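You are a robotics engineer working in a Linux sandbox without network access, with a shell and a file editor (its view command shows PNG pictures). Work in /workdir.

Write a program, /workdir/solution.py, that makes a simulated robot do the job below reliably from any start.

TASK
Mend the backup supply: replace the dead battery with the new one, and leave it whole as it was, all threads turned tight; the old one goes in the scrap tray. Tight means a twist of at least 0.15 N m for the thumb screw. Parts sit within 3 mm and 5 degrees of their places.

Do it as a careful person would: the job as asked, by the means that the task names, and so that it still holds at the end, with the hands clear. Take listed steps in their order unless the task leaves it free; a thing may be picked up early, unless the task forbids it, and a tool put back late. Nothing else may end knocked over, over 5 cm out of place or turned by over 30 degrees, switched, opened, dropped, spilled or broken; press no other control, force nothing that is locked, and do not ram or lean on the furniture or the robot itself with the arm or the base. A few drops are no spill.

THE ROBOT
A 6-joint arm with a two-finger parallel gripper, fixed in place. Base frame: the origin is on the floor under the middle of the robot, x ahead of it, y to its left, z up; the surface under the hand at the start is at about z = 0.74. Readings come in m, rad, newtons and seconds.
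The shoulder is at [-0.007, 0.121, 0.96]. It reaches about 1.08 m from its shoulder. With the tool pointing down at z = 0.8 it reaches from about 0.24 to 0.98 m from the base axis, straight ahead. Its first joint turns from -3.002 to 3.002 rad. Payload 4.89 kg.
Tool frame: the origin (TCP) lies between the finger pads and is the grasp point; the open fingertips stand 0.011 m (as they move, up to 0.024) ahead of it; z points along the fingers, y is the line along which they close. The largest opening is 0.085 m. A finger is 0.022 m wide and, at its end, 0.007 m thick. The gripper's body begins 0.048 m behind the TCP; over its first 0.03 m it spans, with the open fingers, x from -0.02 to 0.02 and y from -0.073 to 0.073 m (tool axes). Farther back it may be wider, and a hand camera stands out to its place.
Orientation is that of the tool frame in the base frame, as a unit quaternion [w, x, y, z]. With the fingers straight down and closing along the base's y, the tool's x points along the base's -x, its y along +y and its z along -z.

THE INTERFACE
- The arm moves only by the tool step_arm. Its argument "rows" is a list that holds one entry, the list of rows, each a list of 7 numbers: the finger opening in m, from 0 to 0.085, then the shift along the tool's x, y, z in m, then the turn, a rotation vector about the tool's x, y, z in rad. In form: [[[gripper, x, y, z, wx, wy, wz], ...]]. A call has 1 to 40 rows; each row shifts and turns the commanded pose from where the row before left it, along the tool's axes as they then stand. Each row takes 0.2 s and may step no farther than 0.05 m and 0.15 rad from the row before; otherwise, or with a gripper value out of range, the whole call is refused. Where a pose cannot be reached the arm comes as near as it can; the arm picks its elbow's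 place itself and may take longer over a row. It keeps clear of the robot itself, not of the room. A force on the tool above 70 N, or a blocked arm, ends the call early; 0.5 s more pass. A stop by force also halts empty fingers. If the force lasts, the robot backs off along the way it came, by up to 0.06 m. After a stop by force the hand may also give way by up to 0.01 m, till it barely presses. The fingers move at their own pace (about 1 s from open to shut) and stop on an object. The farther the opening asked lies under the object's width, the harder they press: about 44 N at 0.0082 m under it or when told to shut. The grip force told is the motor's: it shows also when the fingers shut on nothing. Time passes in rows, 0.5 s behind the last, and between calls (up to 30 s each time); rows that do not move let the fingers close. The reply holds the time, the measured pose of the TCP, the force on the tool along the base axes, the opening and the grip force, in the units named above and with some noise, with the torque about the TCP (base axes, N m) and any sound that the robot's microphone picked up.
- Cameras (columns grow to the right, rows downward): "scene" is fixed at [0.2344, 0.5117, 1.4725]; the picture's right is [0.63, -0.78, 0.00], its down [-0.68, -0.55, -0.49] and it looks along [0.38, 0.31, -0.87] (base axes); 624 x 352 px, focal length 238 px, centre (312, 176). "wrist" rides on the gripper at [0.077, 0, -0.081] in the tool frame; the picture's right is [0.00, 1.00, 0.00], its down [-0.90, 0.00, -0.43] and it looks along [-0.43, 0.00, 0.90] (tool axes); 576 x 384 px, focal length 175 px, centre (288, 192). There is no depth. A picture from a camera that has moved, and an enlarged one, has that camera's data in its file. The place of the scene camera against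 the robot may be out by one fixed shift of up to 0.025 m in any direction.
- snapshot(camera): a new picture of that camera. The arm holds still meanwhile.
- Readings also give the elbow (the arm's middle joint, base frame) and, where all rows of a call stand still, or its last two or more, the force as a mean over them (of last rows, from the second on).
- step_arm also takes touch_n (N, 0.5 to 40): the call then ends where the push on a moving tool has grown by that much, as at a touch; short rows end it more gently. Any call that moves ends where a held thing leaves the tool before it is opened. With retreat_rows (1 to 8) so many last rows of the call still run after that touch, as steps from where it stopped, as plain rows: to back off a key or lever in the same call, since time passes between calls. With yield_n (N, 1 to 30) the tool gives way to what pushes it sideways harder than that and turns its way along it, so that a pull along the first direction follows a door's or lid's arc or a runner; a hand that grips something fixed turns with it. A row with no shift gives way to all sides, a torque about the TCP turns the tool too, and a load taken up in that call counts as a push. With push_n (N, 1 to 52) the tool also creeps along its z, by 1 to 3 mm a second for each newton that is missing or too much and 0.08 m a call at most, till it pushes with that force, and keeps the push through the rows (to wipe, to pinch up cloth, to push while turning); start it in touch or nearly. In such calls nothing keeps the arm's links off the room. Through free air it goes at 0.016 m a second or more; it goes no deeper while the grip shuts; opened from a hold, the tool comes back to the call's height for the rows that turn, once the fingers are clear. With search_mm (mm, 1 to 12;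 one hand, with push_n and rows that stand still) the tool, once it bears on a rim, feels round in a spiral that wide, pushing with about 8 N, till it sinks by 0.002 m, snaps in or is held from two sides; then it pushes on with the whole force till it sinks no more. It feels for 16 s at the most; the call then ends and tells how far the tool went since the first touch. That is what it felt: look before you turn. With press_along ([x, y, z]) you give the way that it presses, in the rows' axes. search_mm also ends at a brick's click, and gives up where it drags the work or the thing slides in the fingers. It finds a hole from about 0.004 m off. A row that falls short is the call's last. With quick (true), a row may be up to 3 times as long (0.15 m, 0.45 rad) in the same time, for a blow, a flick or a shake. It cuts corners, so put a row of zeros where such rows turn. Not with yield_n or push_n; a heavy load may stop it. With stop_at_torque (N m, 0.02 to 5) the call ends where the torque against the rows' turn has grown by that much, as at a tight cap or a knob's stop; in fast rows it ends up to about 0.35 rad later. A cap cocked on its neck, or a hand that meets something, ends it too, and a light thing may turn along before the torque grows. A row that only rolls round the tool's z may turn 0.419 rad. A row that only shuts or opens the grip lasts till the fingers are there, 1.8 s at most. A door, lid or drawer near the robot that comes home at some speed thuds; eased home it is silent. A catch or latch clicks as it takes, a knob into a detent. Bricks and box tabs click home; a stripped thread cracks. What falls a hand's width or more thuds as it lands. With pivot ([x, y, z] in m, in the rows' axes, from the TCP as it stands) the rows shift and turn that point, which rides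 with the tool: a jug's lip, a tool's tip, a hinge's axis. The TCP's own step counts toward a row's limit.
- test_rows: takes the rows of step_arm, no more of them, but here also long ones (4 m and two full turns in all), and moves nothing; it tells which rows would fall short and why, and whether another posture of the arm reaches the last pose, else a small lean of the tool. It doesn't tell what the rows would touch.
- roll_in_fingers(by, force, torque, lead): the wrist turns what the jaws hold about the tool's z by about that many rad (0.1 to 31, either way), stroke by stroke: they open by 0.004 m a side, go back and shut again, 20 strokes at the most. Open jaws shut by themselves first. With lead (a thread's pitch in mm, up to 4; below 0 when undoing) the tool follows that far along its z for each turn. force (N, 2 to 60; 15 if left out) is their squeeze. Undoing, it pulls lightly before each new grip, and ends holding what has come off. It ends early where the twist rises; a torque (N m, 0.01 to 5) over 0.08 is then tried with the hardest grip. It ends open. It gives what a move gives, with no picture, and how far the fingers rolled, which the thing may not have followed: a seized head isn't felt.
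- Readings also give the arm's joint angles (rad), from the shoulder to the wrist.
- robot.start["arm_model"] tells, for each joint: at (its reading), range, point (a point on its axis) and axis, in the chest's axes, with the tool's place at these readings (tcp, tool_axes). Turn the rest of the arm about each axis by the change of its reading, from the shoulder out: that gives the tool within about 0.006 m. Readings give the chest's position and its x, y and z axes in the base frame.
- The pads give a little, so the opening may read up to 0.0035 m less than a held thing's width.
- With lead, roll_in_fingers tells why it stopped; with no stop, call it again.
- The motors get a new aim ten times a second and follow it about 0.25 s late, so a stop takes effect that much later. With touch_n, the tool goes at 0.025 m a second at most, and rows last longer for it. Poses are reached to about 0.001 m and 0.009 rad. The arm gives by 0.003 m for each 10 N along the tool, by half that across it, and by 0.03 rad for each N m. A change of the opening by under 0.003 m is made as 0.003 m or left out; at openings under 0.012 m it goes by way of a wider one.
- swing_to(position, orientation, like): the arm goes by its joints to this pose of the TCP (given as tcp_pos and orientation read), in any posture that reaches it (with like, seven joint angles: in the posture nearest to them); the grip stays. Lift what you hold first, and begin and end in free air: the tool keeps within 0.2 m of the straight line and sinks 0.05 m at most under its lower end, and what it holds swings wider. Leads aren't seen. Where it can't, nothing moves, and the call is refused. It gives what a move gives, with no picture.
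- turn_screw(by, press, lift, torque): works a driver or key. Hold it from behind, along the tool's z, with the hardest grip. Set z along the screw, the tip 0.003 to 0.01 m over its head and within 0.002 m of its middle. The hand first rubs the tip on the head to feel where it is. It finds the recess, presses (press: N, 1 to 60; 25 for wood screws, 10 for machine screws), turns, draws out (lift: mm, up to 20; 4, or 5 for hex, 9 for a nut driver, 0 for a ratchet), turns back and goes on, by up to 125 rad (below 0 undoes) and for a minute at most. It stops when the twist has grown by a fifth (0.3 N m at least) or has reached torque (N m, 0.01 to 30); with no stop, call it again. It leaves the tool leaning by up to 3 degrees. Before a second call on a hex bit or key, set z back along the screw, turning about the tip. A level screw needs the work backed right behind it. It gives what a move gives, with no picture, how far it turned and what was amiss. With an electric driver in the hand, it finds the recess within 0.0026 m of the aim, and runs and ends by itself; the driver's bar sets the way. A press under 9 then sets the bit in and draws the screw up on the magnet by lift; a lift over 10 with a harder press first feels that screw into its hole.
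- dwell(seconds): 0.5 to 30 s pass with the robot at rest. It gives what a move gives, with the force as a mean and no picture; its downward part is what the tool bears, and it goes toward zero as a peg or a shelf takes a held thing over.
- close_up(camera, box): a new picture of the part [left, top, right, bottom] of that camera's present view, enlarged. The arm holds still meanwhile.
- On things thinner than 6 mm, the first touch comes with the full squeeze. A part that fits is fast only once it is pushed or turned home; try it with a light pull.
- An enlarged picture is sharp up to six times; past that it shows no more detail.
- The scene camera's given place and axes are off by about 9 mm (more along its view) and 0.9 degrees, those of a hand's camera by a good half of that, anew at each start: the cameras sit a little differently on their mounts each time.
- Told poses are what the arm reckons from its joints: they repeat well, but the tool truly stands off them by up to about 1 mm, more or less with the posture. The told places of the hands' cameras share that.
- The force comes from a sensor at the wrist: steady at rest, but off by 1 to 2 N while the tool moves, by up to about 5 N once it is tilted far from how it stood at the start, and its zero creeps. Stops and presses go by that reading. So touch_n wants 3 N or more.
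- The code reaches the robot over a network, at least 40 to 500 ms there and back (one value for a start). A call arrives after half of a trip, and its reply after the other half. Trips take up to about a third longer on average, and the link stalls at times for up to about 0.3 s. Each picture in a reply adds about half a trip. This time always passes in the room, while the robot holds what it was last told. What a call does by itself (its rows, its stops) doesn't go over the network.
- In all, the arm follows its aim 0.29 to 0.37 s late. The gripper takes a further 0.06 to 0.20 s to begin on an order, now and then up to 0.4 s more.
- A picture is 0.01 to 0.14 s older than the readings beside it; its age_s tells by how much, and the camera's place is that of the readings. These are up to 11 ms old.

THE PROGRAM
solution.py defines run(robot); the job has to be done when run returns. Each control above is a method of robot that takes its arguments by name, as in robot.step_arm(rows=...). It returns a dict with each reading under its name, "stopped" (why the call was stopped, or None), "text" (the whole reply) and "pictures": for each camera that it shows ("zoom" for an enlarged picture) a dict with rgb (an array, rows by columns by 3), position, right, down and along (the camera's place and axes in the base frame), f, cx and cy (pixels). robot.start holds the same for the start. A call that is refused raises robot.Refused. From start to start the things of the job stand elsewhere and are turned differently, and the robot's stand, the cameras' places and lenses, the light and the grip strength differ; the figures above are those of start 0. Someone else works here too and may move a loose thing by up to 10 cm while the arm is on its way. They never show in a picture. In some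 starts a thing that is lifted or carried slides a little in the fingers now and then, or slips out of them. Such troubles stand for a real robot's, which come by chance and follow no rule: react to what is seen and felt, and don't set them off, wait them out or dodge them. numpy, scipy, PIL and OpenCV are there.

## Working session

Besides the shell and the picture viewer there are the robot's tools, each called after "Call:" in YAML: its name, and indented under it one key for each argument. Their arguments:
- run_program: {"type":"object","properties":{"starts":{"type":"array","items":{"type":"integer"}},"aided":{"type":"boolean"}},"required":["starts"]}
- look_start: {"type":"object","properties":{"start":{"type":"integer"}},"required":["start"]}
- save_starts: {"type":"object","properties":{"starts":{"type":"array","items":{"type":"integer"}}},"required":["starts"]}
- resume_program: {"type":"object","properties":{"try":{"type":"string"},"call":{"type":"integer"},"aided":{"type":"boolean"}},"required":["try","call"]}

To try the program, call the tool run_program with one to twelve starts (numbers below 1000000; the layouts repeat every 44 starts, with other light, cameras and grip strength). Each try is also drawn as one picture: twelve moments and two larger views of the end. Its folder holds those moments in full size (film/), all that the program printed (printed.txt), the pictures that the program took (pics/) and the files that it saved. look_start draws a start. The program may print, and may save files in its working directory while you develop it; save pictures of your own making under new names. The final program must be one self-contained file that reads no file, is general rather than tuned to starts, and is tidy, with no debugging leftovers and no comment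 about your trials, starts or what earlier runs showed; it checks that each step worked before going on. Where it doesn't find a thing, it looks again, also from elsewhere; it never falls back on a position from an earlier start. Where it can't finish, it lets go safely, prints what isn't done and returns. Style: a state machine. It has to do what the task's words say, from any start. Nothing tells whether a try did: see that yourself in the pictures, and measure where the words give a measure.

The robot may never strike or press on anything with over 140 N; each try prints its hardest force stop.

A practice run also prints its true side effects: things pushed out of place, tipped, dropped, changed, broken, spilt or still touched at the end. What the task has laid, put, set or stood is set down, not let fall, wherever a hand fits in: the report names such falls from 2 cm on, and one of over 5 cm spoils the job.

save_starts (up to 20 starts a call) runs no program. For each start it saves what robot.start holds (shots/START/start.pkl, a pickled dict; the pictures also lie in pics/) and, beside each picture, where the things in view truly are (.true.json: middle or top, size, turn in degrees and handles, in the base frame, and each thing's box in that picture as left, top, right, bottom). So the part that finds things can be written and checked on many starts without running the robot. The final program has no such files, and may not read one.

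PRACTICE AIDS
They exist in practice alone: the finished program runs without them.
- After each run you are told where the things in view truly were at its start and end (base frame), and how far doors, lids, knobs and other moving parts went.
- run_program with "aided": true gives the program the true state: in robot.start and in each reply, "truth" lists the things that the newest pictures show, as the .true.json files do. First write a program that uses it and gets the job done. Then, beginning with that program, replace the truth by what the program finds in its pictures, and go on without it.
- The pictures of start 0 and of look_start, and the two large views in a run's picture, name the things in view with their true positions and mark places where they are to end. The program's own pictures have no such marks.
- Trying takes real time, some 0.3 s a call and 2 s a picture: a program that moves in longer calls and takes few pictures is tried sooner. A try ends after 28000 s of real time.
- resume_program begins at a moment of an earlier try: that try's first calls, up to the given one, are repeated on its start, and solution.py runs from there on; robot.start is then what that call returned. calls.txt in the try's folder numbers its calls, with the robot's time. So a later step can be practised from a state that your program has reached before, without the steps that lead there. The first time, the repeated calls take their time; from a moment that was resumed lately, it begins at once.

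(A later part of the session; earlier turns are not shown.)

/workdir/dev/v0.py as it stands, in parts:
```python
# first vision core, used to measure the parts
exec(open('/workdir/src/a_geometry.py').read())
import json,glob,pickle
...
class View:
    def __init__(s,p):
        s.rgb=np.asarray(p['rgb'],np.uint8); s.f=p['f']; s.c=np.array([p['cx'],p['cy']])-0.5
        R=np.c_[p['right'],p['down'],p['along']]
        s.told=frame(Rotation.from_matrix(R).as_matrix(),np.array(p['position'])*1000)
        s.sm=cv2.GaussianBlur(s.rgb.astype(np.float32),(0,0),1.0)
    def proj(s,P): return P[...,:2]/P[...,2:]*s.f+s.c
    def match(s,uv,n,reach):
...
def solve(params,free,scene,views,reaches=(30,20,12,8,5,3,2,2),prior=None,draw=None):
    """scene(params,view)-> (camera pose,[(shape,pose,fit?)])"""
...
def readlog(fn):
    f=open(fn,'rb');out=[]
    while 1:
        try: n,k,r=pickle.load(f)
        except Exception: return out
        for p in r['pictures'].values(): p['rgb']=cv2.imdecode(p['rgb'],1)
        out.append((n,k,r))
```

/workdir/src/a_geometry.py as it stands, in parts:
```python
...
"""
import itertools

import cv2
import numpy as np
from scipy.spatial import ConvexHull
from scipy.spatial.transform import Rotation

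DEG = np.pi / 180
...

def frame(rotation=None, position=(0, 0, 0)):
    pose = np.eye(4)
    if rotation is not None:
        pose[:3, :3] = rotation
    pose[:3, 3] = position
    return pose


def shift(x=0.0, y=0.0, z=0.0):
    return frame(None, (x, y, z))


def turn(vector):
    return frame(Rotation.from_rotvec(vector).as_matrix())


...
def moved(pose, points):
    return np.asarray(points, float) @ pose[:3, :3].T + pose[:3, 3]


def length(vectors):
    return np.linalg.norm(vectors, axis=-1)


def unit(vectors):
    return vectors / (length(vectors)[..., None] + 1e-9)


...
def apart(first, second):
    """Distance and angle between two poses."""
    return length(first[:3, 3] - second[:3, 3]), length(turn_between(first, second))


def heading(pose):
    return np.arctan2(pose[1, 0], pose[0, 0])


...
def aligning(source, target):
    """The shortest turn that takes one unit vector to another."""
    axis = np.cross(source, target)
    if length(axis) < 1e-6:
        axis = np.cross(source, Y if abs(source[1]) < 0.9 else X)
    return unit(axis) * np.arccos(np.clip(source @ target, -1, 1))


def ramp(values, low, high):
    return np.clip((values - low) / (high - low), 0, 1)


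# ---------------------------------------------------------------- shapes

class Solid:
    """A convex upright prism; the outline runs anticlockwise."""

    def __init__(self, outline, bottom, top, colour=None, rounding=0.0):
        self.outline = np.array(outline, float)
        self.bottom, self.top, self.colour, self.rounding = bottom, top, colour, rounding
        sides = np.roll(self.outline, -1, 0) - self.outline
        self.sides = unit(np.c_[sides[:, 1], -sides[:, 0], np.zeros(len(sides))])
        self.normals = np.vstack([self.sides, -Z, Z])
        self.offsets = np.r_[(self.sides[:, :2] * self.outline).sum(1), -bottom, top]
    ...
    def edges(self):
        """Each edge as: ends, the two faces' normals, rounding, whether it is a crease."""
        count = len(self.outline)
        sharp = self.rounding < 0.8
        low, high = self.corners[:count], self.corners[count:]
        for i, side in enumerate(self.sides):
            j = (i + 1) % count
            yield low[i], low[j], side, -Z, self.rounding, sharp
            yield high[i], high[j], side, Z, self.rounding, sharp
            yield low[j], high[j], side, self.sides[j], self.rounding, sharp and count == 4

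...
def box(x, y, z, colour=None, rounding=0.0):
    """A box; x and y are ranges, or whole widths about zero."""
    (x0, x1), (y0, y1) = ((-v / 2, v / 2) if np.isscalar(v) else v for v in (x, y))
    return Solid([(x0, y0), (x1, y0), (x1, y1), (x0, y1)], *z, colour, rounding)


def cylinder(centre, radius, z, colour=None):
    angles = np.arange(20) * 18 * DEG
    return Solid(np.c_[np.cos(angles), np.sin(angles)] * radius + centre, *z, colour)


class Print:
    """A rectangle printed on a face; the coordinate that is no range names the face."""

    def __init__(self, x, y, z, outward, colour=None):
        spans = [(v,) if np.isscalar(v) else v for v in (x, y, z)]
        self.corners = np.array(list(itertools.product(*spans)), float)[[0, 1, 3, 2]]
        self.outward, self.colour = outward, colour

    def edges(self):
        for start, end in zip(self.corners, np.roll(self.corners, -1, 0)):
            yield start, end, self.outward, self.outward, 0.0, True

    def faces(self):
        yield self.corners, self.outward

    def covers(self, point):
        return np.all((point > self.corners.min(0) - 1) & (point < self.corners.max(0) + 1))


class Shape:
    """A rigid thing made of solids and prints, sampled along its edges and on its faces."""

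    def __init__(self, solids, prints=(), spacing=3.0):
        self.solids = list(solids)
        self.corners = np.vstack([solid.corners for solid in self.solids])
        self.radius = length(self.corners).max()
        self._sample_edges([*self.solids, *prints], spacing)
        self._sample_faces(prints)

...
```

View /workdir/pics/m.png

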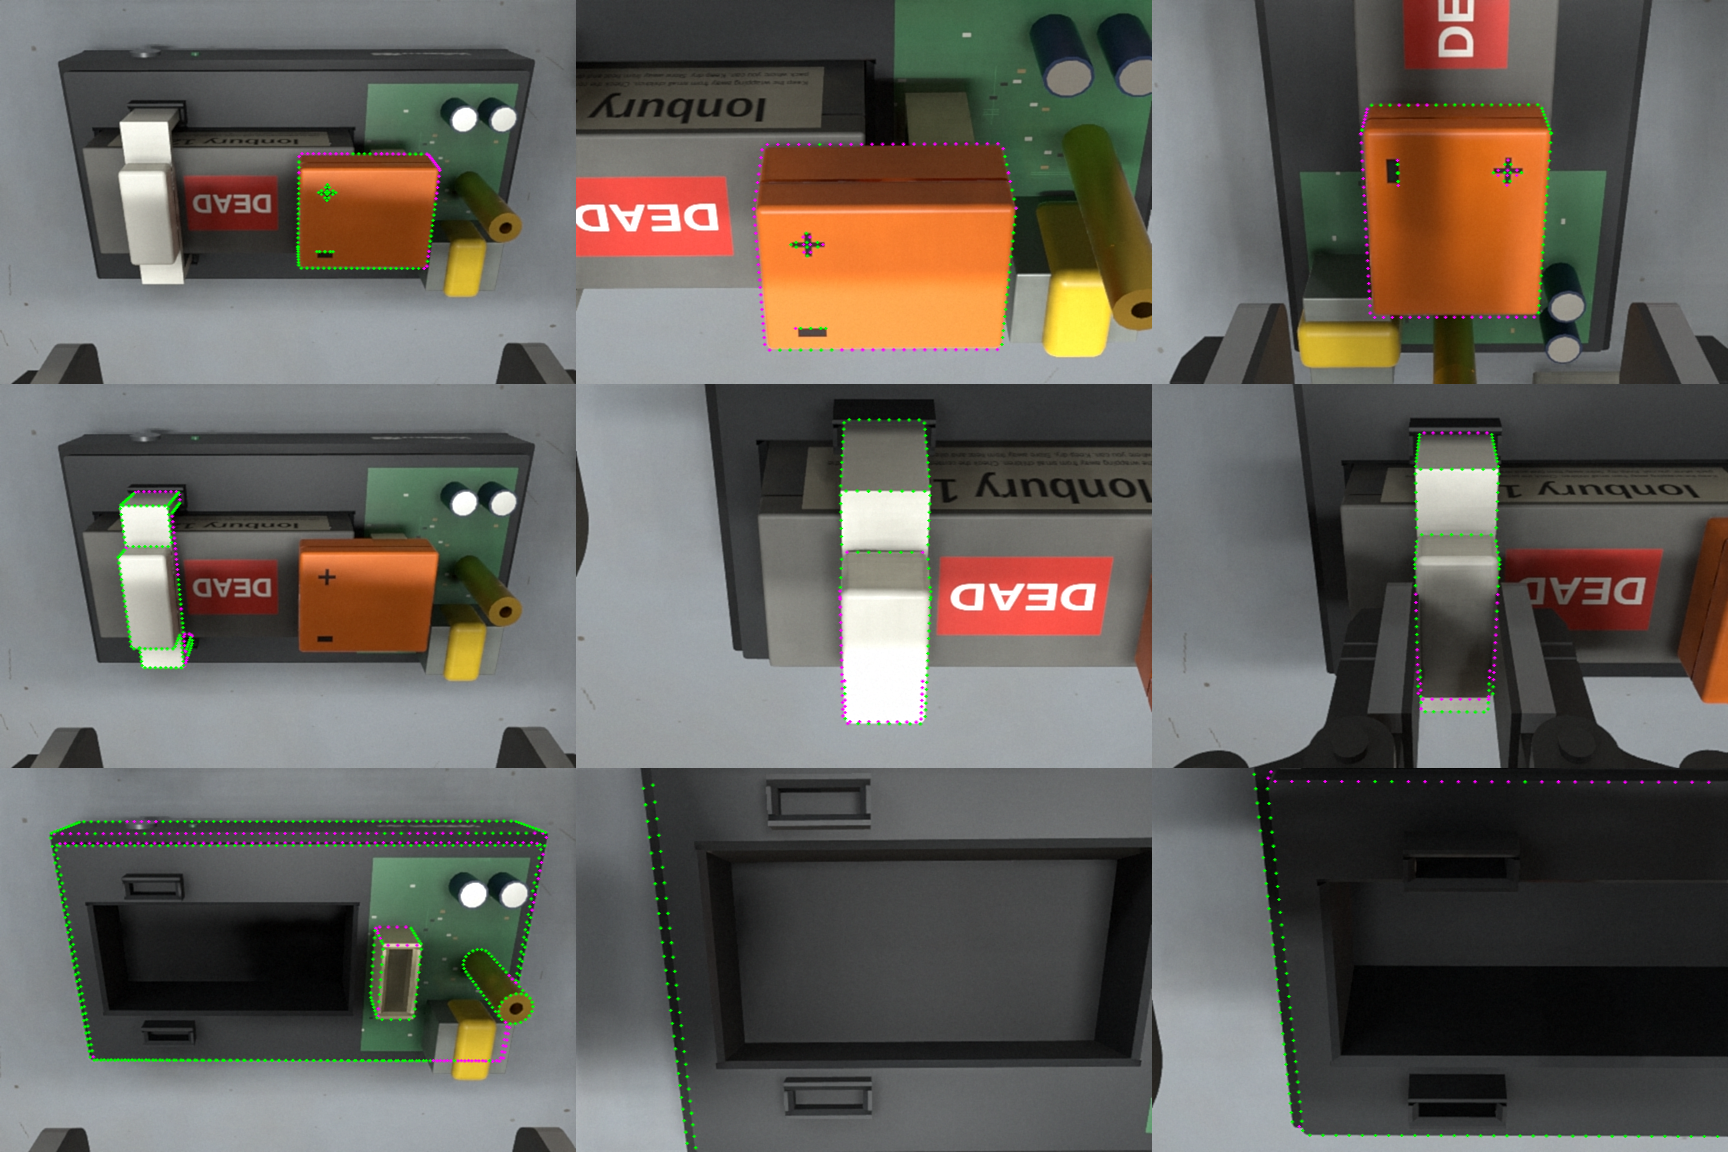

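```bash
cd /workdir; cat > dev/m4.py <<'E'
exec(open('/workdir/dev/m1.py').read().split('for s in (0,1')[0])
inverse=np.linalg.inv
@lru_cache(999)
def cover(L,W,top,bot,hx,hl,ht,sx,sr,st):
    return Shape([box(L,W,(bot,top)),cylinder((sx,0),sr,(st-11,st)),box(180,96,(0,bot))],spacing=4)
sc0=scene
def scene(P,v):
    c,o=sc0(P,v); return c@np.diag([1,1,1+P['f']/100,1]),o
for s in (0,1,3,7,9,10):
    log=readlog(f'runs/011_start{s}/log.pkl'); views=[View(list(r['pictures'].values())[0]) for n,k,r in log if n in('snapshot','close_up')]
    c=[t for t in log[0][2]['truth'] if t['name']=='supply cover'][0]['centre']
    P=dict(f=0,x=c[0]*1000,y=c[1]*1000,z=752,a=-45,L=180,W=96,top=82,bot=32,hx=12,hl=70,ht=97,sx=-70,sr=12,st=96,**{'c%d'%i:0 for i in range(6)})
    cs=['c%d'%i for i in range(6)]
    import io,contextlib
    with contextlib.redirect_stdout(io.StringIO()):
        P=solve(P,cs,scene,views)
        P=solve(P,cs+['x','y','z','a'],scene,views,(5,3,2,2))
    P=solve(P,cs+['f','x','y','z','a','L','W','top','bot','st'],scene,views,(5,3,3,3,2,2))
E
python3 dev/m4.py
```

```text
inl 0.92 rms 0.27 {'c0': -2.47, 'c1': -2.84, 'c2': 3.83, 'c3': 0.02, 'c4': -0.21, 'c5': 0.15, 'f': -0.21, 'x': 423.43, 'y': 601.78, 'z': 750.94, 'a': -44.99, 'L': 180.62, 'W': 96.52, 'top': 82.26, 'bot': 33.1, 'st': 97.19}
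inl 0.73 rms 0.34 {'c0': 0.13, 'c1': -5.55, 'c2': 4.98, 'c3': -0.06, 'c4': -0.17, 'c5': 0.34, 'f': -0.85, 'x': 494.62, 'y': 671.79, 'z': 752.96, 'a': -45.04, 'L': 180.77, 'W': 96.59, 'top': 81.12, 'bot': 32.15, 'st': 96.05}
inl 0.85 rms 0.37 {'c0': 1.47, 'c1': -4.42, 'c2': -13.6, 'c3': 0.16, 'c4': -0.14, 'c5': 0.2, 'f': -0.12, 'x': 565.79, 'y': 530.26, 'z': 752.95, 'a': -45.06, 'L': 180.78, 'W': 96.4, 'top': 81.48, 'bot': 32.23, 'st': 96.58}
inl 0.90 rms 0.26 {'c0': -2.69, 'c1': -0.11, 'c2': 4.41, 'c3': 0.43, 'c4': 0.07, 'c5': -0.04, 'f': 0.03, 'x': 599.54, 'y': 565.39, 'z': 750.69, 'a': -44.94, 'L': 180.4, 'W': 96.37, 'top': 83.08, 'bot': 33.87, 'st': 97.89}
inl 0.88 rms 0.35 {'c0': -0.71, 'c1': -3.03, 'c2': -10.71, 'c3': 0.95, 'c4': -0.69, 'c5': 0.18, 'f': -0.87, 'x': 459.45, 'y': 567.55, 'z': 752.51, 'a': -45.03, 'L': 180.91, 'W': 96.48, 'top': 81.58, 'bot': 31.68, 'st': 96.63}
inl 0.91 rms 0.27 {'c0': 1.6, 'c1': 5.84, 'c2': -4.0, 'c3': -0.06, 'c4': -0.15, 'c5': 0.03, 'f': 0.01, 'x': 564.74, 'y': 530.86, 'z': 751.08, 'a': -45.0, 'L': 180.39, 'W': 96.34, 'top': 82.74, 'bot': 34.13, 'st': 97.57}
```

```bash
cd /workdir; sed -i 's/s.sm=cv2.GaussianBlur(s.rgb.astype(np.float32),(0,0),1.0)/s.sm=cv2.GaussianBlur((s.rgb.astype(np.float32)\/255)**2.2*255,(0,0),1.0)/' dev/v0.py; python3 dev/m4.py | cut -d, -f1,3,7-; sed -i 's/\*\*2.2\*255/**1.0*255/' dev/v0.py
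```

```text
inl 0.90 rms 0.26 {'c0': -2.47, 'c2': 3.88, 'f': -0.19, 'x': 423.44, 'y': 601.77, 'z': 751.02, 'a': -44.99, 'L': 180.45, 'W': 96.37, 'top': 82.17, 'bot': 33.5, 'st': 97.11}
inl 0.75 rms 0.31 {'c0': 0.16, 'c2': 4.5, 'f': -0.62, 'x': 494.62, 'y': 671.74, 'z': 752.68, 'a': -45.05, 'L': 180.82, 'W': 96.51, 'top': 81.46, 'bot': 33.69, 'st': 96.62}
inl 0.77 rms 0.33 {'c0': 1.48, 'c2': -13.9, 'f': 0.08, 'x': 565.84, 'y': 530.25, 'z': 752.13, 'a': -45.05, 'L': 180.8, 'W': 96.39, 'top': 82.29, 'bot': 33.9, 'st': 97.54}
inl 0.87 rms 0.24 {'c0': -2.7, 'c2': 4.57, 'f': 0.04, 'x': 599.55, 'y': 565.37, 'z': 750.78, 'a': -44.93, 'L': 180.14, 'W': 96.13, 'top': 82.94, 'bot': 32.0, 'st': 97.82}
inl 0.84 rms 0.34 {'c0': -0.7, 'c2': -10.63, 'f': -0.81, 'x': 459.45, 'y': 567.53, 'z': 752.17, 'a': -45.03, 'L': 180.78, 'W': 96.34, 'top': 81.83, 'bot': 31.88, 'st': 96.85}
inl 0.89 rms 0.26 {'c0': 1.61, 'c2': -3.94, 'f': 0.01, 'x': 564.74, 'y': 530.85, 'z': 751.12, 'a': -44.99, 'L': 180.31, 'W': 96.26, 'top': 82.7, 'bot': 32.0, 'st': 97.59}
```

```bash
cd /workdir; cp src/a_geometry.py dev/geom0.py; sed -i 's#src/a_geometry.py#dev/geom0.py#' dev/v0.py
python3 - <<'E'
s=open('src/a_geometry.py').read()
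s=s.replace("from scipy.spatial import ConvexHull\n","").replace("import itertools\n","import functools\nimport itertools\nfrom collections import namedtuple\n")
s=s[:s.index("# ---------------------------------------------------------------- shapes")]
s+='''def directions(count):
    """Unit vectors spread evenly over the sphere."""
    heights = 1 - (2 * np.arange(count) + 1) / count
    angles = np.arange(count) * np.pi * (3 - 5 ** 0.5)
    radii = np.sqrt(1 - heights ** 2)
    return np.c_[radii * np.cos(angles), radii * np.sin(angles), heights]


def disc(centre, radius, step):
    """The points of a square grid that lie in a disc."""
    line = np.arange(-int(radius / step), int(radius / step) + 1) * step
    points = np.stack(np.meshgrid(line, line), -1).reshape(-1, 2)
    return points[length(points) <= radius] + np.asarray(centre)[:2]


def nudged(poses, values, axes=np.eye(3)):
    """Poses shifted, and turned about their own origins, by six values along the axes."""
    values = np.asarray(values, float)
    result = np.array(np.broadcast_to(poses, (*values.shape[:-1], 4, 4)))
    turns = Rotation.from_rotvec(values[..., 3:] @ axes.T).as_matrix()
    result[..., :3, :3] = turns @ result[..., :3, :3]
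    result[..., :3, 3] += values[..., :3] @ axes.T
    return result


'''
open('src/a_geometry.py','w').write(s)
E
cat > src/b_shapes.py <<'E'
# ---------------------------------------------------------------- shapes

COLOURS = ("orange", "red", "green", "blue", "light", "grey", "dark")
VIEWPOINTS = directions(200)
TEMPLATE_EDGES, TEMPLATE_SPOTS = 60, 20


class Solid:
    """A convex upright prism; the outline runs anticlockwise."""

    def __init__(self, outline, bottom, top, colour=None, rounding=0.0):
        outline = np.array(outline, float)
        self.colour, self.rounding = colour, rounding
        sides = np.roll(outline, -1, 0) - outline
        self.sides = unit(np.c_[sides[:, 1], -sides[:, 0], np.zeros(len(sides))])
        self.normals = np.vstack([self.sides, -Z, Z])
        self.offsets = np.r_[(self.sides[:, :2] * outline).sum(1), -bottom, top]
        self.corners = np.array([[*xy, z] for z in (bottom, top) for xy in outline])

    def edges(self):
        """Each edge as: ends, the two faces' normals, rounding, whether it is a crease."""
        count = len(self.sides)
        sharp = self.rounding < 0.8
        low, high = self.corners[:count], self.corners[count:]
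        for i, side in enumerate(self.sides):
            j = (i + 1) % count
            yield low[i], low[j], side, -Z, self.rounding, sharp
            yield high[i], high[j], side, Z, self.rounding, sharp
            yield low[j], high[j], side, self.sides[j], self.rounding, sharp and count == 4

    def faces(self):
        """Top, bottom and four sides, each as four corners and its normal."""
        count = len(self.sides)
        for i in range(0, count, count // 4):
            j = (i + 1) % count
            yield self.corners[[i, j, j + count, i + count]], self.sides[i]
        yield self.corners[:count:count // 4], -Z
        yield self.corners[count::count // 4], Z


def box(x, y, z, colour=None, rounding=0.0):
    """A box; x and y are ranges, or whole widths about zero."""
    (x0, x1), (y0, y1) = ((-v / 2, v / 2) if np.isscalar(v) else sorted(v) for v in (x, y))
    return Solid([(x0, y0), (x1, y0), (x1, y1), (x0, y1)], *z, colour, rounding)


def cylinder(centre, radius, z, colour=None):
    angles = np.arange(20) * 18 * DEG
    return Solid(np.c_[np.cos(angles), np.sin(angles)] * radius + centre, *z, colour)


class Print:
    """A rectangle printed on a face; the coordinate that is no range names the face."""

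    def __init__(self, x, y, z, outward, colour=None):
        spans = [(v,) if np.isscalar(v) else v for v in (x, y, z)]
        self.corners = np.array(list(itertools.product(*spans)), float)[[0, 1, 3, 2]]
        self.outward, self.colour = outward, colour

    def edges(self):
        for start, end in zip(self.corners, np.roll(self.corners, -1, 0)):
            yield start, end, self.outward, self.outward, 0.0, True

    def faces(self):
        yield self.corners, self.outward

    def covers(self, point):
        return np.all((point > self.corners.min(0) - 1) & (point < self.corners.max(0) + 1))


class Bodies:
    """Solids at their poses, for tests of distance and sight."""

    def __init__(self, placed):
        normals = [solid.normals @ pose[:3, :3].T for solid, pose in placed]
        self.normals = np.vstack(normals)
        self.offsets = np.concatenate([solid.offsets + turned @ pose[:3, 3]
                                       for (solid, pose), turned in zip(placed, normals)])
        sizes = [len(turned) for turned in normals]
        self.skins = np.repeat([0.15 + 0.45 * solid.rounding for solid, _ in placed], sizes)
        self.starts = np.cumsum([0, *sizes[:-1]])
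        self.corners = [moved(pose, solid.corners) for solid, pose in placed]

    def distances(self, points):
        """How far each point lies outside each solid; below zero inside."""
        return np.maximum.reduceat(points @ self.normals.T - self.offsets, self.starts, -1)

    def first_hits(self, eye, points):
        """The share of the way from the eye to each point at which a solid is met."""
        rates = ((points - eye) @ self.normals.T).astype(np.float32)
        rates[np.abs(rates) < 1e-6] = 1e-6
        crossings = (self.offsets - self.skins - self.normals @ eye).astype(np.float32) / rates
        enters = np.maximum.reduceat(np.where(rates < 0, crossings, 0), self.starts, 1)
        leaves = np.minimum.reduceat(np.where(rates > 0, crossings, np.inf), self.starts, 1)
        return np.where((enters > 0) & (enters < leaves), enters, 1e6).min(1)

    @functools.cached_property
    def _relief(self):
        relief = np.full((1000, 1000), TABLE_Z, np.float32)
        for corners in sorted(self.corners, key=lambda c: c[:, 2].max()):
            hull = cv2.convexHull(np.round(corners[:, :2] / 1.5 + 500).astype(np.int32))
            cv2.fillConvexPoly(relief, hull, float(corners[:, 2].max()))
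        return relief

    def heights(self, places):
        """The highest surface at each x, y."""
        cells = np.clip(places[..., :2] / 1.5 + 500.5, 0, 999).astype(np.int32)
        return self._relief[cells[..., 1], cells[..., 0]]


class Shape:
    """A rigid thing made of solids and prints, sampled along its edges and on its faces."""

    def __init__(self, solids, prints=(), spacing=3.0):
        self.solids = list(solids)
        self.bodies = Bodies(self.at(np.eye(4)))
        self.corners = np.vstack(self.bodies.corners)
        self.radius = length(self.corners).max()
        self._sample_edges([*self.solids, *prints], spacing)
        self._sample_faces(prints)

    def at(self, pose):
        return [(solid, pose) for solid in self.solids]

    def _buried(self, points, owner):
        others = [solid is not owner for solid in self.solids]
        return (self.bodies.distances(points)[..., others] < 0).any(-1)

    def _sample_edges(self, pieces, spacing):
        rows, wire = [], [self.corners]
        for piece in pieces:
            for start, end, first, second, rounding, crease in piece.edges():
                count = max(1, round(length(end - start) / spacing))
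                points = start + np.outer((np.arange(count) + 0.5) / count, end - start)
                if isinstance(piece, Solid):
                    wire.append(points)
                    one, other, both = (self._buried(points + 0.2 * step, piece) for step
                                        in (first - second, second - first, first + second))
                    points = points[~(one & other) & (both | ~(one | other))]
                rows += [(point - rounding * (first + second), unit(end - start),
                          first, second, rounding, crease) for point in points]
        (self.points, self.tangents, self.first, self.second, self.rounding,
         self.crease) = map(np.array, zip(*rows))
        self.wire = np.vstack(wire)

    def _sample_faces(self, prints):
        spots, normals, colours = [], [], []
        for piece in (p for p in (*self.solids, *prints) if p.colour):
            printed = isinstance(piece, Print)
            for corners, normal in piece.faces():
                middle = corners.mean(0)
                for point in middle + (corners - middle) * (0.7 if printed else 0.6):
                    if printed or not (self._buried(point + 0.2 * normal, piece)
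                                       or any(p.covers(point) for p in prints)):
                        spots.append(point)
                        normals.append(normal)
                        colours.append(COLOURS.index(piece.colour))
        self.spots, self.spot_normals = np.reshape(spots, (-1, 3)), np.reshape(normals, (-1, 3))
        self.spot_colours = np.array(colours, int)

    def outline_from(self, eye):
        """Places and directions of the edge samples that show from an eye in the own frame."""
        rays = eye - self.points
        first, second = (rays * self.first).sum(1) > 0, (rays * self.second).sum(1) > 0
        index = np.flatnonzero(np.where(self.crease, first | second, first ^ second))
        outward = unit(np.cross(self.tangents[index], rays[index]))
        outward *= np.sign((outward * (self.first + self.second)[index]).sum(1))[:, None]
        points = self.points[index] + self.rounding[index, None] * outward
        shown = self.bodies.first_hits(eye, points) >= 1
        return points[shown], self.tangents[index[shown]]

    def spots_from(self, eye):
        """Places and colours of the face samples that show from an eye in the own frame."""
        facing = (unit(eye - self.spots) * self.spot_normals).sum(1) > 0.25
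        shown = facing & (self.bodies.first_hits(eye, self.spots) >= 1)
        return self.spots[shown], self.spot_colours[shown]

    @functools.cached_property
    def templates(self):
        """Equally many edge and face samples for each of the viewpoints."""
        def thinned(arrays, count):
            index = (np.arange(count) * 0.618034 % 1 * len(arrays[0])).astype(int)
            return [array[index] for array in arrays]

        rows = [thinned(self.outline_from(eye), TEMPLATE_EDGES)
                + thinned(self.spots_from(eye), TEMPLATE_SPOTS)
                for eye in VIEWPOINTS * (150 + 1.5 * self.radius)]
        return [np.array(column, np.float32) for column in zip(*rows)]


# ---------------------------------------------------------------- the things of the job

TABLE_Z = -12.0
BOARD_ABOVE_FLOOR = 752.0

# Where the pads can take a part: closing direction, point between them, width.
Pinch = namedtuple("Pinch", "axis point width")


class Part:
    """A loose thing. The first pinch is the one it is fitted by, the first rest is upright.

    home is its pose in the bench frame, rests are the own directions that point up when
    it lies still, and folds tells how often it repeats in a turn about its own z.
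    """

    def __init__(self, name, shape, home, pinches, rests, folds=1):
        self.name, self.shape, self.home = name, shape, home
        self.pinches, self.rests, self.folds = pinches, unit(np.array(rests, float)), folds

    def twins(self, pose):
        """The poses in which the part looks the same."""
        return [pose @ turn(Z * 2 * np.pi * i / self.folds) for i in range(self.folds)]

    def off(self, pose, target):
        """Distance and angle from the nearest twin of a target."""
        return min((apart(pose, twin) for twin in self.twins(target)), key=lambda d: d[1])


def battery(name, label):
    shape = Shape(
        [box(97, 43, (-26, 26), rounding=0.5),
         *(box((-38.6, -37.4), (9.6 * s, 14.4 * s), (26, 32.5)) for s in (1, -1))],
        [Print((-21, 13), (-11, 11), 26.1, Z, label),
         Print((-42.5, -33.5), (7, 17), 26.1, Z, "blue"),
         Print((-42.5, -33.5), (-17, -7), 26.1, Z, "red"),
         *(Print((-42, 42), 21.6 * s, (3, 22), Y * s) for s in (1, -1))])
    shape.solids[0].colour = "grey"
    return shape


SIX_WAYS = [Z, -Z, X, -X, Y, -Y]
E
python3 - <<'E'
s=open('/workdir/src/b_shapes.py').read()
s=s[:s.index("def battery(")]
s+='''def battery(name, label):
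    shape = Shape(
        [box(97, 43, (-26, 26), "grey", 0.5),
         *(box((-38.6, -37.4), (9.6 * s, 14.4 * s), (26, 32.5)) for s in (1, -1))],
        [Print((-21, 13), (-11, 11), 26.1, Z, label),
         Print((-42.5, -33.5), (7, 17), 26.1, Z, "blue"),
         Print((-42.5, -33.5), (-17, -7), 26.1, Z, "red"),
         *(Print((-42, 42), 21.6 * s, (3, 22), Y * s) for s in (1, -1))])
    pinches = [Pinch(Y, (-3, 0, 14.5), 43), Pinch(Y, (0, 0, 0), 43), Pinch(Z, (0, 0, 0), 52)]
    return Part(name, shape, shift(28, 0, 31), pinches, [Z, -Z, X, -X, Y, -Y])


DEAD, NEW = battery("dead battery", "red"), battery("new battery", "green")
LINK = Part(
    "terminal link",
    Shape([box(46, 38, (-7.75, 7.75), "orange", 1.4),
           box((-16, -8), 24, (-15.75, -7.75), "orange")],
          [Print((11, 16.8), (11.9, 14.3), 7.85, Z, "dark"),
           Print((11, 16.8), (-11.2, -10), 7.85, Z),
           Print((13.3, 14.5), (-13.5, -7.7), 7.85, Z)], 2),
    shift(-24, 0, 64.75),
    [Pinch(Y, (0, 0, 1), 38), Pinch(X, (0, 0, 0), 46), Pinch(Z, (8, 0, 0), 15.5)],
    [(-0.258, 0, 1), -Z, X, -X, Y, -Y])
CLAMP = Part(
    "battery clamp",
    Shape([box(64, 16, (-0.5, 3.7), "light"), box(36, 16, (3.6, 14.4), "light", 1.8),
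           *(box((28 * s, 32 * s), 16, (-21, -0.4)) for s in (1, -1))], spacing=2),
    shift(52, 0, 58) @ turn(Z * -90 * DEG),
    [Pinch(Y, (0, 0, 8.5), 16), Pinch(X, (0, 0, -4), 64)],
    [Z, -Z, X, -X, Y, -Y], folds=2)
COVER = Part(
    "cover",
    Shape([box(180.4, 96.4, (-25, 25), "light"), box((-23, 47), 16, (22, 39.5), rounding=2)],
          spacing=4),
    shift(0, 0, 57), [Pinch(Y, (0, 0, 33.5), 16)], [Z, -Z, Y, -Y])
SCREW = Part(
    "thumb screw",
    Shape([cylinder((0, 0), 12.1, (-5.5, 6), "dark"), cylinder((0, 0), 2.5, (-20, -5.5))],
          spacing=2),
    shift(-70, 0, 90), [Pinch(Y, (0, 0, 0.5), 24)], [Z, -Z, X, (1, 0, 0.66)], folds=36)
TRAY = Part(
    "scrap tray",
    Shape([box(150, 110, (-15, -11), "red"),
           *(box(150, (52 * s, 55 * s), (-11, 15)) for s in (1, -1)),
           *(box((72 * s, 75 * s), 104, (-11, 15), "red") for s in (1, -1))], spacing=5),
    shift(-245, 80, 15), [], [Z], folds=2)

SCREW_IN_COVER = inverse(COVER.home) @ SCREW.home
BOARD = box(680, (-150, 170), (TABLE_Z, 0), "grey")
CLOSED_UNIT = [box(180, 96, (0, 32), "dark"), box(180.4, 96.4, (32, 82), "light"),
               cylinder((-70, 0), 12.1, (84.5, 96), "dark")]
STATION = Shape([BOARD, *CLOSED_UNIT[:2], box((-320, -170), (25, 135), (0, 30), "red")],
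                [Print((-77, -63), (-7, 7), 96, Z, "dark")], spacing=12)
GAUGE = Shape([BOARD, *CLOSED_UNIT], spacing=6)
FIXTURES = [(solid, np.eye(4)) for solid in (
    box(1400, 1400, (-60, TABLE_Z)), BOARD, box(180, 96, (0, 5)),
    *(box(180, (22.5 * s, 48 * s), (5, 32)) for s in (1, -1)),
    *(box(173, (22.5 * s, 44.5 * s), (32, 36)) for s in (1, -1)),
    *(box((41.5, 62.5), (25.5 * s, 34 * s), (36, 44)) for s in (1, -1)),
    box((-90, -21.5), 45, (5, 36)), box((77.5, 90), 45, (5, 36)),
    box((-43, -29.5), 29, (36, 57)), box((-75.5, -64.5), 11, (36, 78)),
    box((-80, -55), (-36, -25), (36, 50)), box((-81, -50), (14, 37), (36, 60)),
    box((-71, -57), (11, 37), (36, 66)))]
LEAFLET = (box(480, (0, 150), (0, 300)), shift(0, 182, TABLE_Z) @ turn(X * -25 * DEG))


def fingertip(gap):
    """How far the fingertips stand ahead of the tool's origin."""
    return np.sqrt(57.15 ** 2 - (gap / 2 - 5.5) ** 2) - 32.75


@functools.cache
def hand(gap, with_camera=True):
    """The gripper in the tool frame, at an opening in whole mm."""
    tip, inner = fingertip(gap), gap / 2
    solids = [box(40, 80, (-80, -48)), box(76, 90, (-160, -80))]
    for s in (1, -1):
        solids += [box(22, (s * inner, s * (inner + 7.5)), (tip - 38, tip)),
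                   box(16, (s * (inner + 7), s * (inner + 15)), (tip - 38, tip - 11)),
                   box(38, (s * inner, s * (inner + 31)), (tip - 62, tip - 36)),
                   box(40, (s * 6, s * (inner + 31)), (-80, tip - 62))]
    if with_camera:
        solids.append(box((38, 112), 54, (-120, -62)))
    return Shape(solids, spacing=5)


'''
open('/workdir/src/b_shapes.py','w').write(s)
E
cat > src/c_vision.py <<'E'
# ---------------------------------------------------------------- vision

BINS = 8
FREE = np.array([20, 20, 20, 20 * DEG, 20 * DEG, 20 * DEG])
FLAT = np.array([20, 20, 0.3, 0.1 * DEG, 0.1 * DEG, 20 * DEG])
PINCHED = np.array([8, 0.5, 5, 0.1 * DEG, 3 * DEG, 0.4 * DEG])

Match = namedtuple("Match", "quality pose")


class View:
    """One picture with its camera."""

    def __init__(self, picture):
        self.rgb = cv2.GaussianBlur(np.asarray(picture["rgb"], np.float32), (0, 0), 1.0)
        self.size = np.array(self.rgb.shape[1::-1])
        self.focal, self.centre = picture["f"], (picture["cx"] - 0.5, picture["cy"] - 0.5)
        axes = np.c_[picture["right"], picture["down"], picture["along"]]
        self.told = frame(Rotation.from_matrix(axes).as_matrix(),
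                          np.asarray(picture["position"]) * 1000)
        self.slopes = [cv2.Sobel(self.rgb, cv2.CV_32F, *way, scale=1 / 8)
                       for way in ((1, 0), (0, 1))]
        self.grain = 0.5 + 1.5 * np.median(length(self.slopes[0][::3, ::3]))
        self.matrix = self.eye = self.screens = None
        self._maps = {}

    def projection(self, bench, lens):
        """The 3 x 4 matrix from the bench frame to pixels; lens corrects the told camera."""
        camera = inverse(bench) @ self.told @ shift(*lens[:3]) @ turn(lens[3:6])
        focal = self.focal * (1 + lens[6])
        inner = [[focal, 0, self.centre[0]], [0, focal, self.centre[1]], [0, 0, 1]]
        return inner @ inverse(camera)[:3]

    def place(self, bench, lens):
        self.matrix = self.projection(bench, lens)
        self.eye = -np.linalg.solve(self.matrix[:, :3], self.matrix[:, 3])

    def millimetre(self, point):
        """How many pixels a millimetre measures at a point."""
        return self.focal / max(self.matrix[2] @ [*point, 1], 50)

    def shows(self, points, matrix=None):
        """Which points lie in the picture with nothing known before them."""
        matrix = self.matrix if matrix is None else matrix
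        pixels = projected(matrix, points)
        inside = np.all((pixels > 2) & (pixels < self.size - 3), -1)
        ahead = points @ matrix[2, :3] + matrix[2, 3] > 10
        short = 1 - 2.5 / length(points - self.eye)
        return inside & ahead & (self.screens.first_hits(self.eye, points) > short)

    @functools.cached_property
    def depths(self):
        """The depth of the known things at every fourth pixel."""
        columns, rows = np.meshgrid(*(np.arange(1.5, n + 2, 4) for n in self.size))
        pixels = np.stack([columns, rows, np.ones_like(rows)], -1).reshape(-1, 3)
        rays = pixels @ np.linalg.inv(self.matrix[:, :3]).T
        return self.screens.first_hits(self.eye, self.eye + rays).reshape(rows.shape)

    @functools.cached_property
    def colours(self):
        """For each of COLOURS, how well each pixel agrees with it."""
        hue, saturation, value = cv2.split(cv2.cvtColor(self.rgb / 255, cv2.COLOR_RGB2HSV))
        saturation = saturation * value / (value + 0.03)
        vivid, plain = ramp(saturation, 0.25, 0.45), ramp(saturation, 0.5, 0.35)
        relative = value / np.clip(np.median(value), 0.25, 0.7)

        def near(middle, width):
            return vivid * ramp(np.abs((hue - middle + 180) % 360 - 180), width + 7, width)

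        return np.array([near(24, 11), near(358, 11), near(135, 30), near(225, 20),
                         plain * ramp(relative, 0.75, 1.25), plain * ramp(relative, 1.8, 1.2),
                         ramp(relative, 0.85, 0.5)], np.float32)

    def maps(self, slack):
        """Edge strength by direction, spread over slack pixels, and then the colours."""
        slack = int(np.clip(round(slack), 1, 16))
        if slack not in self._maps:
            across, down = self.slopes
            cosine, sine = (across ** 2 - down ** 2).sum(-1), 2 * (across * down).sum(-1)
            power = np.hypot(cosine, sine) + 1e-6
            strength = np.maximum(np.sqrt(power) - 1.5 * self.grain, 0)
            strength /= strength + 4
            kernel = cv2.getStructuringElement(cv2.MORPH_ELLIPSE, (2 * slack - 1,) * 2)
            layers = []
            for angle in np.arange(BINS) * 2 * np.pi / BINS:
                agreement = -(cosine * np.cos(angle) + sine * np.sin(angle)) / power
                layer = (strength * ramp(agreement, 0.6, 0.9)).astype(np.float32)
                layers.append(cv2.GaussianBlur(cv2.dilate(layer, kernel), (0, 0), 0.6 * slack))
            self._maps[slack] = np.concatenate([layers, self.colours]).astype(np.float16)
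        return self._maps[slack]

    def edges_near(self, pixels, normals, reach):
        """Offset and strength of the likeliest edge along each normal."""
        steps = np.arange(-int(reach) - 2, int(reach) + 3)
        lines = pixels[:, None] + steps[:, None] * normals[:, None]
        tangents = normals[:, None, ::-1] * [-1, 1]
        across, down = (sum(cv2.remap(slope, (lines + k * tangents).astype(np.float32), None,
                                      cv2.INTER_LINEAR) for k in (-2, 0, 2)) / 3
                        for slope in self.slopes)
        nx, ny = normals.T[:, :, None, None]
        slopes = length(nx * across + ny * down)
        askew = length(ny * across - nx * down)[:, 1:-1]
        before, here, after = slopes[:, :-2], slopes[:, 1:-1], slopes[:, 2:]
        bend = np.minimum(before - 2 * here + after, -1e-6)
        offsets = steps[1:-1] + np.clip(0.5 * (before - after) / bend, -0.5, 0.5)
        excess = np.maximum(here - self.grain, 0)
        peaks = (here >= before) & (here > after) & (askew < 0.5 * here)
        strengths = np.where(peaks, excess / (excess + 3), 0)
        best = (strengths * np.exp(-(offsets / reach) ** 2)).argmax(1)
        rows = np.arange(len(best))
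        return offsets[rows, best], strengths[rows, best]


def projected(matrix, points):
    scaled = points @ matrix[:, :3].T + matrix[:, 3]
    return scaled[..., :2] / np.maximum(scaled[..., 2:], 1)


def outline(shape, pose, view, matrix):
    """The shape's edge samples that show: own places and directions, pixels, normals."""
    points, tangents = shape.outline_from(moved(inverse(pose), view.eye))
    shown = view.shows(moved(pose, points), matrix)
    points, tangents = points[shown], tangents[shown]
    pixels = projected(matrix @ pose, points)
    along = unit(projected(matrix @ pose, points + 0.1 * tangents) - pixels)
    return points, tangents, pixels, along[:, ::-1] * [-1, 1]


def adjust(shape, views, model, spreads, reaches):
    """The values at which the shape's edges lie best on those in the pictures.

    model(values) gives the shape's pose and each view's projection; spreads tell how far
    each value is expected to be from zero, reaches how many mm each round looks for edges.
    """
    values = np.zeros(len(spreads))
    for reach in reaches:
        pose, matrices = model(values * spreads)
        varied = [model((values + step) * spreads) for step in np.eye(len(values)) * 1e-4]
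        blocks = []
        for i, (view, matrix) in enumerate(zip(views, matrices)):
            points, _, pixels, normals = outline(shape, pose, view, matrix)
            if len(points):
                span = np.clip(reach * view.millimetre(pose[:3, 3]), 2.5, 45)
                rates = [((projected(m[i] @ p, points) - pixels) * normals).sum(1) * 1e4
                         for p, m in varied]
                blocks.append(np.c_[(*view.edges_near(pixels, normals, span),
                                     np.full(len(points), span / 3), *rates)])
        if not blocks:
            break
        table = np.vstack(blocks)
        (offsets, strengths, scales), rates = table[:, :3].T, table[:, 3:]
        change = np.zeros(len(values))
        for softness in (9, 3, 1, 1, 1):
            weights = 0.3 * strengths / (softness * scales ** 2 + (offsets - rates @ change) ** 2)
            change = np.linalg.solve(rates.T @ (rates * weights[:, None]) + np.eye(len(values)),
                                     rates.T @ (weights * offsets) - values)
        values = values + change
    return values * spreads


def fitted(shape, pose, views, spreads=FREE, axes=np.eye(3), reach=3.0):
    """The match of a shape near a pose."""
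    matrices = [view.matrix for view in views]
    values = adjust(shape, views, lambda v: (nudged(pose, v, axes), matrices), spreads,
                    np.geomspace(reach, 0.7, 5))
    pose = nudged(pose, values, axes)
    qualities = [quality(shape, pose, view) for view in views]
    return Match((np.mean(qualities) + min(qualities)) / 2, pose)


def quality(shape, pose, view):
    """From 0 to 1: how much of the shape's edges and colours a picture shows at a pose."""
    points, tangents, pixels, normals = outline(shape, pose, view, view.matrix)
    spots, colours = shape.spots_from(moved(inverse(pose), view.eye))
    shown = view.shows(moved(pose, spots))
    if not len(points) or not shown.any():
        return 0.0
    slack = max(1.2, 0.45 * view.millimetre(pose[:3, 3]))
    offsets, strengths = view.edges_near(pixels, normals, 2 * slack)
    hits = ramp(strengths, 0, 0.45) * ramp(np.abs(offsets), 1.6 * slack, 0.6 * slack)
    ways = np.abs(tangents).argmax(1)
    edges = np.average(hits, weights=np.bincount(ways)[ways] ** -0.4)
    columns, rows = np.round(projected(view.matrix @ pose, spots[shown])).astype(int).T
    colours = colours[shown]
    colour = np.average(view.colours[colours, rows, columns],
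                        weights=np.bincount(colours)[colours] ** -0.5)
    enough = ramp(len(points) / len(shape.points), 0.02, 0.15)
    return float(edges * (0.3 + 0.7 * colour) * enough)


def rough_scores(shape, poses, view, slack, share=1.0):
    """A quick score for each of many poses that forgives slack mm; share thins the samples."""
    edge_count, spot_count = int(TEMPLATE_EDGES * share), int(TEMPLATE_SPOTS * share)
    points, tangents, spots, colours = shape.templates
    samples = np.concatenate([points[:, :edge_count], spots[:, :spot_count]], 1)
    weights = np.repeat([0.6 / edge_count, 0.4 / spot_count], [edge_count, spot_count])
    maps = view.maps(slack * view.millimetre(np.median(poses[:, :3, 3], 0)))
    scores = []
    for batch in np.array_split(poses.astype(np.float32), len(poses) // 2000 + 1):
        eyes = np.einsum("nij,ni->nj", batch[:, :3, :3], view.eye - batch[:, :3, 3])
        aspect = (eyes @ VIEWPOINTS.T).argmax(1)
        matrices = (view.matrix.astype(np.float32) @ batch).transpose(0, 2, 1)
        scaled = samples[aspect] @ matrices[:, :3] + matrices[:, None, 3]
        depths = np.maximum(scaled[..., 2], 1)
        u, v = scaled[..., 0] / depths, scaled[..., 1] / depths
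        steps = tangents[aspect, :edge_count] @ matrices[:, :3]
        angles = np.arctan2(steps[..., 1] - v[:, :edge_count] * steps[..., 2],
                            steps[..., 0] - u[:, :edge_count] * steps[..., 2])
        layers = np.c_[np.round(angles * (BINS / np.pi)).astype(np.int32) % BINS,
                       colours[aspect, :spot_count].astype(np.int32)]
        columns = np.clip(u + 0.5, 0, view.size[0] - 1).astype(np.int32)
        rows = np.clip(v + 0.5, 0, view.size[1] - 1).astype(np.int32)
        shown = ((np.abs(columns - u) < 1) & (np.abs(rows - v) < 1)
                 & (depths * 0.97 < view.depths[rows // 4, columns // 4]))
        scores.append(np.where(shown, maps[layers, rows, columns], np.float32(0.25)) @ weights)
    return np.concatenate(scores)


def leaders(shape, poses, scores, count, distance):
    """Indices of the best poses that differ by more than a distance at the shape's rim."""
    order = np.argsort(-scores)[:60 * count]
    marks = np.c_[poses[order, :3, 3], poses[order, :3, :3].reshape(-1, 9) * shape.radius / 2]
    chosen = []
    while len(order) and len(chosen) < count:
        chosen.append(order[0])
        distinct = length(marks - marks[0]) > distance
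        order, marks = order[distinct], marks[distinct]
    return np.array(chosen, int)


def best_matches(shape, batches, views, step, spreads=FREE, axes=np.eye(3), count=10):
    """Sift batches of poses that lie step mm apart, and fit the best of them."""
    def score(poses, slack):
        return sum(rough_scores(shape, poses, view, slack) for view in views)

    kept = []
    for poses in batches:
        first = rough_scores(shape, poses, views[-1], 0.7 * step, 0.3)
        kept.append(poses[np.argsort(-first)[:40 + len(poses) // 40]])
    poses = np.concatenate(kept)
    poses = poses[leaders(shape, poses, score(poses, 0.7 * step), 16 * count, 1.5 * step)]
    random = np.random.default_rng(0)
    for size, keep in ((0.7, 12), (0.6, 8), (0.5, 4), (0.35, 2), (0.25, 1)):
        widths = np.minimum(np.repeat([1, 1.5 / shape.radius], 3) * size * step, spreads)
        changes = random.normal(size=(len(poses), 50, 6)) * widths
        changes[:, 0] = 0
        tried = nudged(np.repeat(poses, 50, 0), changes.reshape(-1, 6), axes)
        scores = score(tried, (0.5 if size > 0.4 else 0.25) * step).reshape(-1, 50)
        poses = tried[np.arange(len(poses)) * 50 + scores.argmax(1)]
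        poses = poses[leaders(shape, poses, scores.max(1), keep * count, step)]
    matches = [fitted(shape, pose, views, spreads, axes, max(2, step / 2)) for pose in poses]
    return sorted(matches, key=lambda match: -match.quality)


def lying_poses(part, ups, places, step, ground):
    """Batches of poses of a part let down on the ground, with each of some directions up."""
    wire = part.shape.wire[::len(part.shape.wire) // 60 + 1]
    for up in ups:
        span = 2 * np.pi / (part.folds if abs(up[2]) > 0.999 else 1)
        count = int(np.ceil(span * part.shape.radius / (1.3 * step)))
        for angle in np.arange(count) * span / count:
            turned = turn(Z * angle) @ turn(aligning(up, Z))
            points = moved(turned, wire).astype(np.float32)
            points[:, 2] += moved(turned, part.shape.corners)[:, 2].min() - points[:, 2].min()
            poses = np.repeat([turned], len(places), 0)
            poses[:, :2, 3] = places
            under = ground.heights(places[:, None].astype(np.float32) + 0.85 * points[:, :2])
            poses[:, 2, 3] = (under - points[:, 2]).max(1)
            yield poses


def find_station(view, places, angles):
    """The best match of the board with unit and tray, over places and headings."""
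    level = nudged(np.eye(4), np.c_[places, np.zeros((len(places), 4))])
    batches = (level @ turn(Z * angle) for angle in angles)
    spreads = np.array([30, 30, 10, 0.7 * DEG, 0.7 * DEG, 10 * DEG])
    return best_matches(STATION, batches, [view], 20, spreads)[0]


E
cat > dev/t.py <<'E'
import glob,json,pickle,time,sys
from PIL import Image
for _f in sorted(glob.glob('/workdir/src/*.py')): exec(compile(open(_f).read(),_f,'exec'))
np.set_printoptions(precision=2,suppress=True,linewidth=200)
def readlog(fn):
    f=open(fn,'rb');out=[]
    while 1:
        try: n,k,r=pickle.load(f)
        except Exception: return out
        for p in r.get('pictures',{}).values(): p['rgb']=cv2.imdecode(p['rgb'],1)
        out.append((n,k,r))
def toolpose(r):
    q=list(r['orientation']);return frame(Rotation.from_quat(q[1:]+q[:1]).as_matrix(),np.array(r['tcp_pos'])*1000)
def draw(view,items):
    im=np.clip(view.rgb,0,255).astype(np.uint8).copy()
    for (sh,T),col in zip(items,((0,255,0),(255,0,255),(0,200,255),(255,255,0))):
        for u in outline(sh,T,view,view.matrix)[2]: cv2.circle(im,tuple(int(a) for a in np.round(u*16)),16,col,-1,cv2.LINE_AA,4)
    return im
def sheet(ims,n=3,fn='/workdir/pics/m.png',size=(576,384)):
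    ims=[cv2.resize(np.asarray(d,np.uint8),size,interpolation=cv2.INTER_AREA) for d in ims]
    while len(ims)%n: ims.append(ims[0]*0)
    Image.fromarray(np.vstack([np.hstack(ims[i:i+n]) for i in range(0,len(ims),n)])).save(fn)
def desc(T): return f"{np.round(T[:3,3],1)} yaw {heading(T)/DEG:.1f} up {np.round(T[2,:3],3)}"
E
cat > dev/t1.py <<'E'
exec(open('/workdir/dev/t.py').read())
B=shift(z=752)
for i in range(20):
    d=pickle.load(open(f'shots/{i}/start.pkl','rb'))
    c=[t for t in json.load(open(f'shots/{i}/pics/000_scene.true.json'))['things'] if t['name']=='supply cover'][0]['centre']
    s=f'{i}'
    for cam in ('scene','wrist'):
        t0=time.time()
        v=View(d['pictures'][cam]); v.place(B,np.zeros(7)); v.screens=Bodies(hand(85,False).at(inverse(B)@toolpose(d)))
        pl=disc((0,0),1050,20); pl=pl[(length(pl)>300)]; P=np.c_[pl,np.zeros(len(pl))]; px=projected(v.matrix,P); pl=pl[np.all((px>0)&(px<v.size),1)]
        m=find_station(v,pl,np.arange(0,360,4)*DEG)
        s+=f" | {cam} q {m.quality:.2f} err {np.round(m.pose[:3,3]-[c[0]*1000,c[1]*1000,0])} {heading(m.pose)/DEG:.1f} {time.time()-t0:.1f}s"
    print(s)
E
python3 dev/t1.py
```

```text
0 | scene q 0.72 err [-11.  -9.   1.] -45.1 1.6s | wrist q 0.69 err [-1.  4.  6.] -44.6 1.3s
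1 | scene q 0.75 err [-3. -3.  7.] -45.3 1.7s | wrist q 0.80 err [2. 4. 4.] -44.5 1.2s
2 | scene q 0.78 err [2. 4. 8.] -45.1 2.4s | wrist q 0.73 err [-0. -4. -0.] -45.3 1.9s
3 | scene q 0.80 err [ 1. 15. 25.] -44.8 2.7s | wrist q 0.75 err [ 7. -2. -2.] -45.9 1.8s
4 | scene q 0.80 err [-9. -3. -3.] -45.7 1.6s | wrist q 0.76 err [-1.  0. -8.] -44.9 1.1s
5 | scene q 0.71 err [ -2. -36.  14.] -44.7 1.0s | wrist q 0.69 err [ -1.  -3. -11.] -45.1 1.6s
6 | scene q 0.86 err [-17.  13.  21.] -45.5 2.7s | wrist q 0.76 err [-2.  3. -7.] -45.0 1.6s
7 | scene q 0.76 err [-12.  -0.   7.] -45.7 1.3s | wrist q 0.68 err [-0.  2.  3.] -45.0 1.1s
8 | scene q 0.74 err [-5.  8. 19.] -44.5 2.0s | wrist q 0.75 err [16. 11. -9.] -45.8 1.5s
9 | scene q 0.72 err [-3. 17. 19.] -43.5 2.7s | wrist q 0.71 err [12.  6. -5.] -44.6 1.6s
10 | scene q 0.74 err [-12.  13.  14.] -44.9 1.6s | wrist q 0.73 err [-5.  3. -7.] -44.9 1.3s
11 | scene q 0.67 err [-6. -9. -5.] -45.3 1.8s | wrist q 0.75 err [4. 1. 4.] -44.8 1.5s
12 | scene q 0.70 err [-3.  2.  7.] -45.1 1.7s | wrist q 0.65 err [ 7. -5.  0.] -45.2 1.8s
13 | scene q 0.74 err [  6. -14.   8.] -45.5 1.6s | wrist q 0.73 err [ 7. -1. -6.] -44.5 1.4s
14 | scene q 0.76 err [ -4. -15.  14.] -44.7 1.5s | wrist q 0.68 err [-7. -4. -0.] -45.3 1.3s
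15 | scene q 0.73 err [-19. -11.  14.] -45.6 1.7s | wrist q 0.75 err [ 3.  1. -7.] -45.4 1.5s
16 | scene q 0.78 err [14. 28. -6.] -44.1 1.9s | wrist q 0.74 err [ 1.  6. -6.] -44.8 1.4s
17 | scene q 0.70 err [-20.  11.  29.] -45.2 1.1s | wrist q 0.65 err [-4.  8.  1.] -45.1 1.1s
18 | scene q 0.69 err [ 5. -5. 13.] -44.8 1.1s | wrist q 0.71 err [ 1.  5. -2.] -45.3 1.2s
19 | scene q 0.72 err [ -6. -12.  23.] -44.6 1.9s | wrist q 0.70 err [-5. -1. -6.] -45.3 1.7s
```

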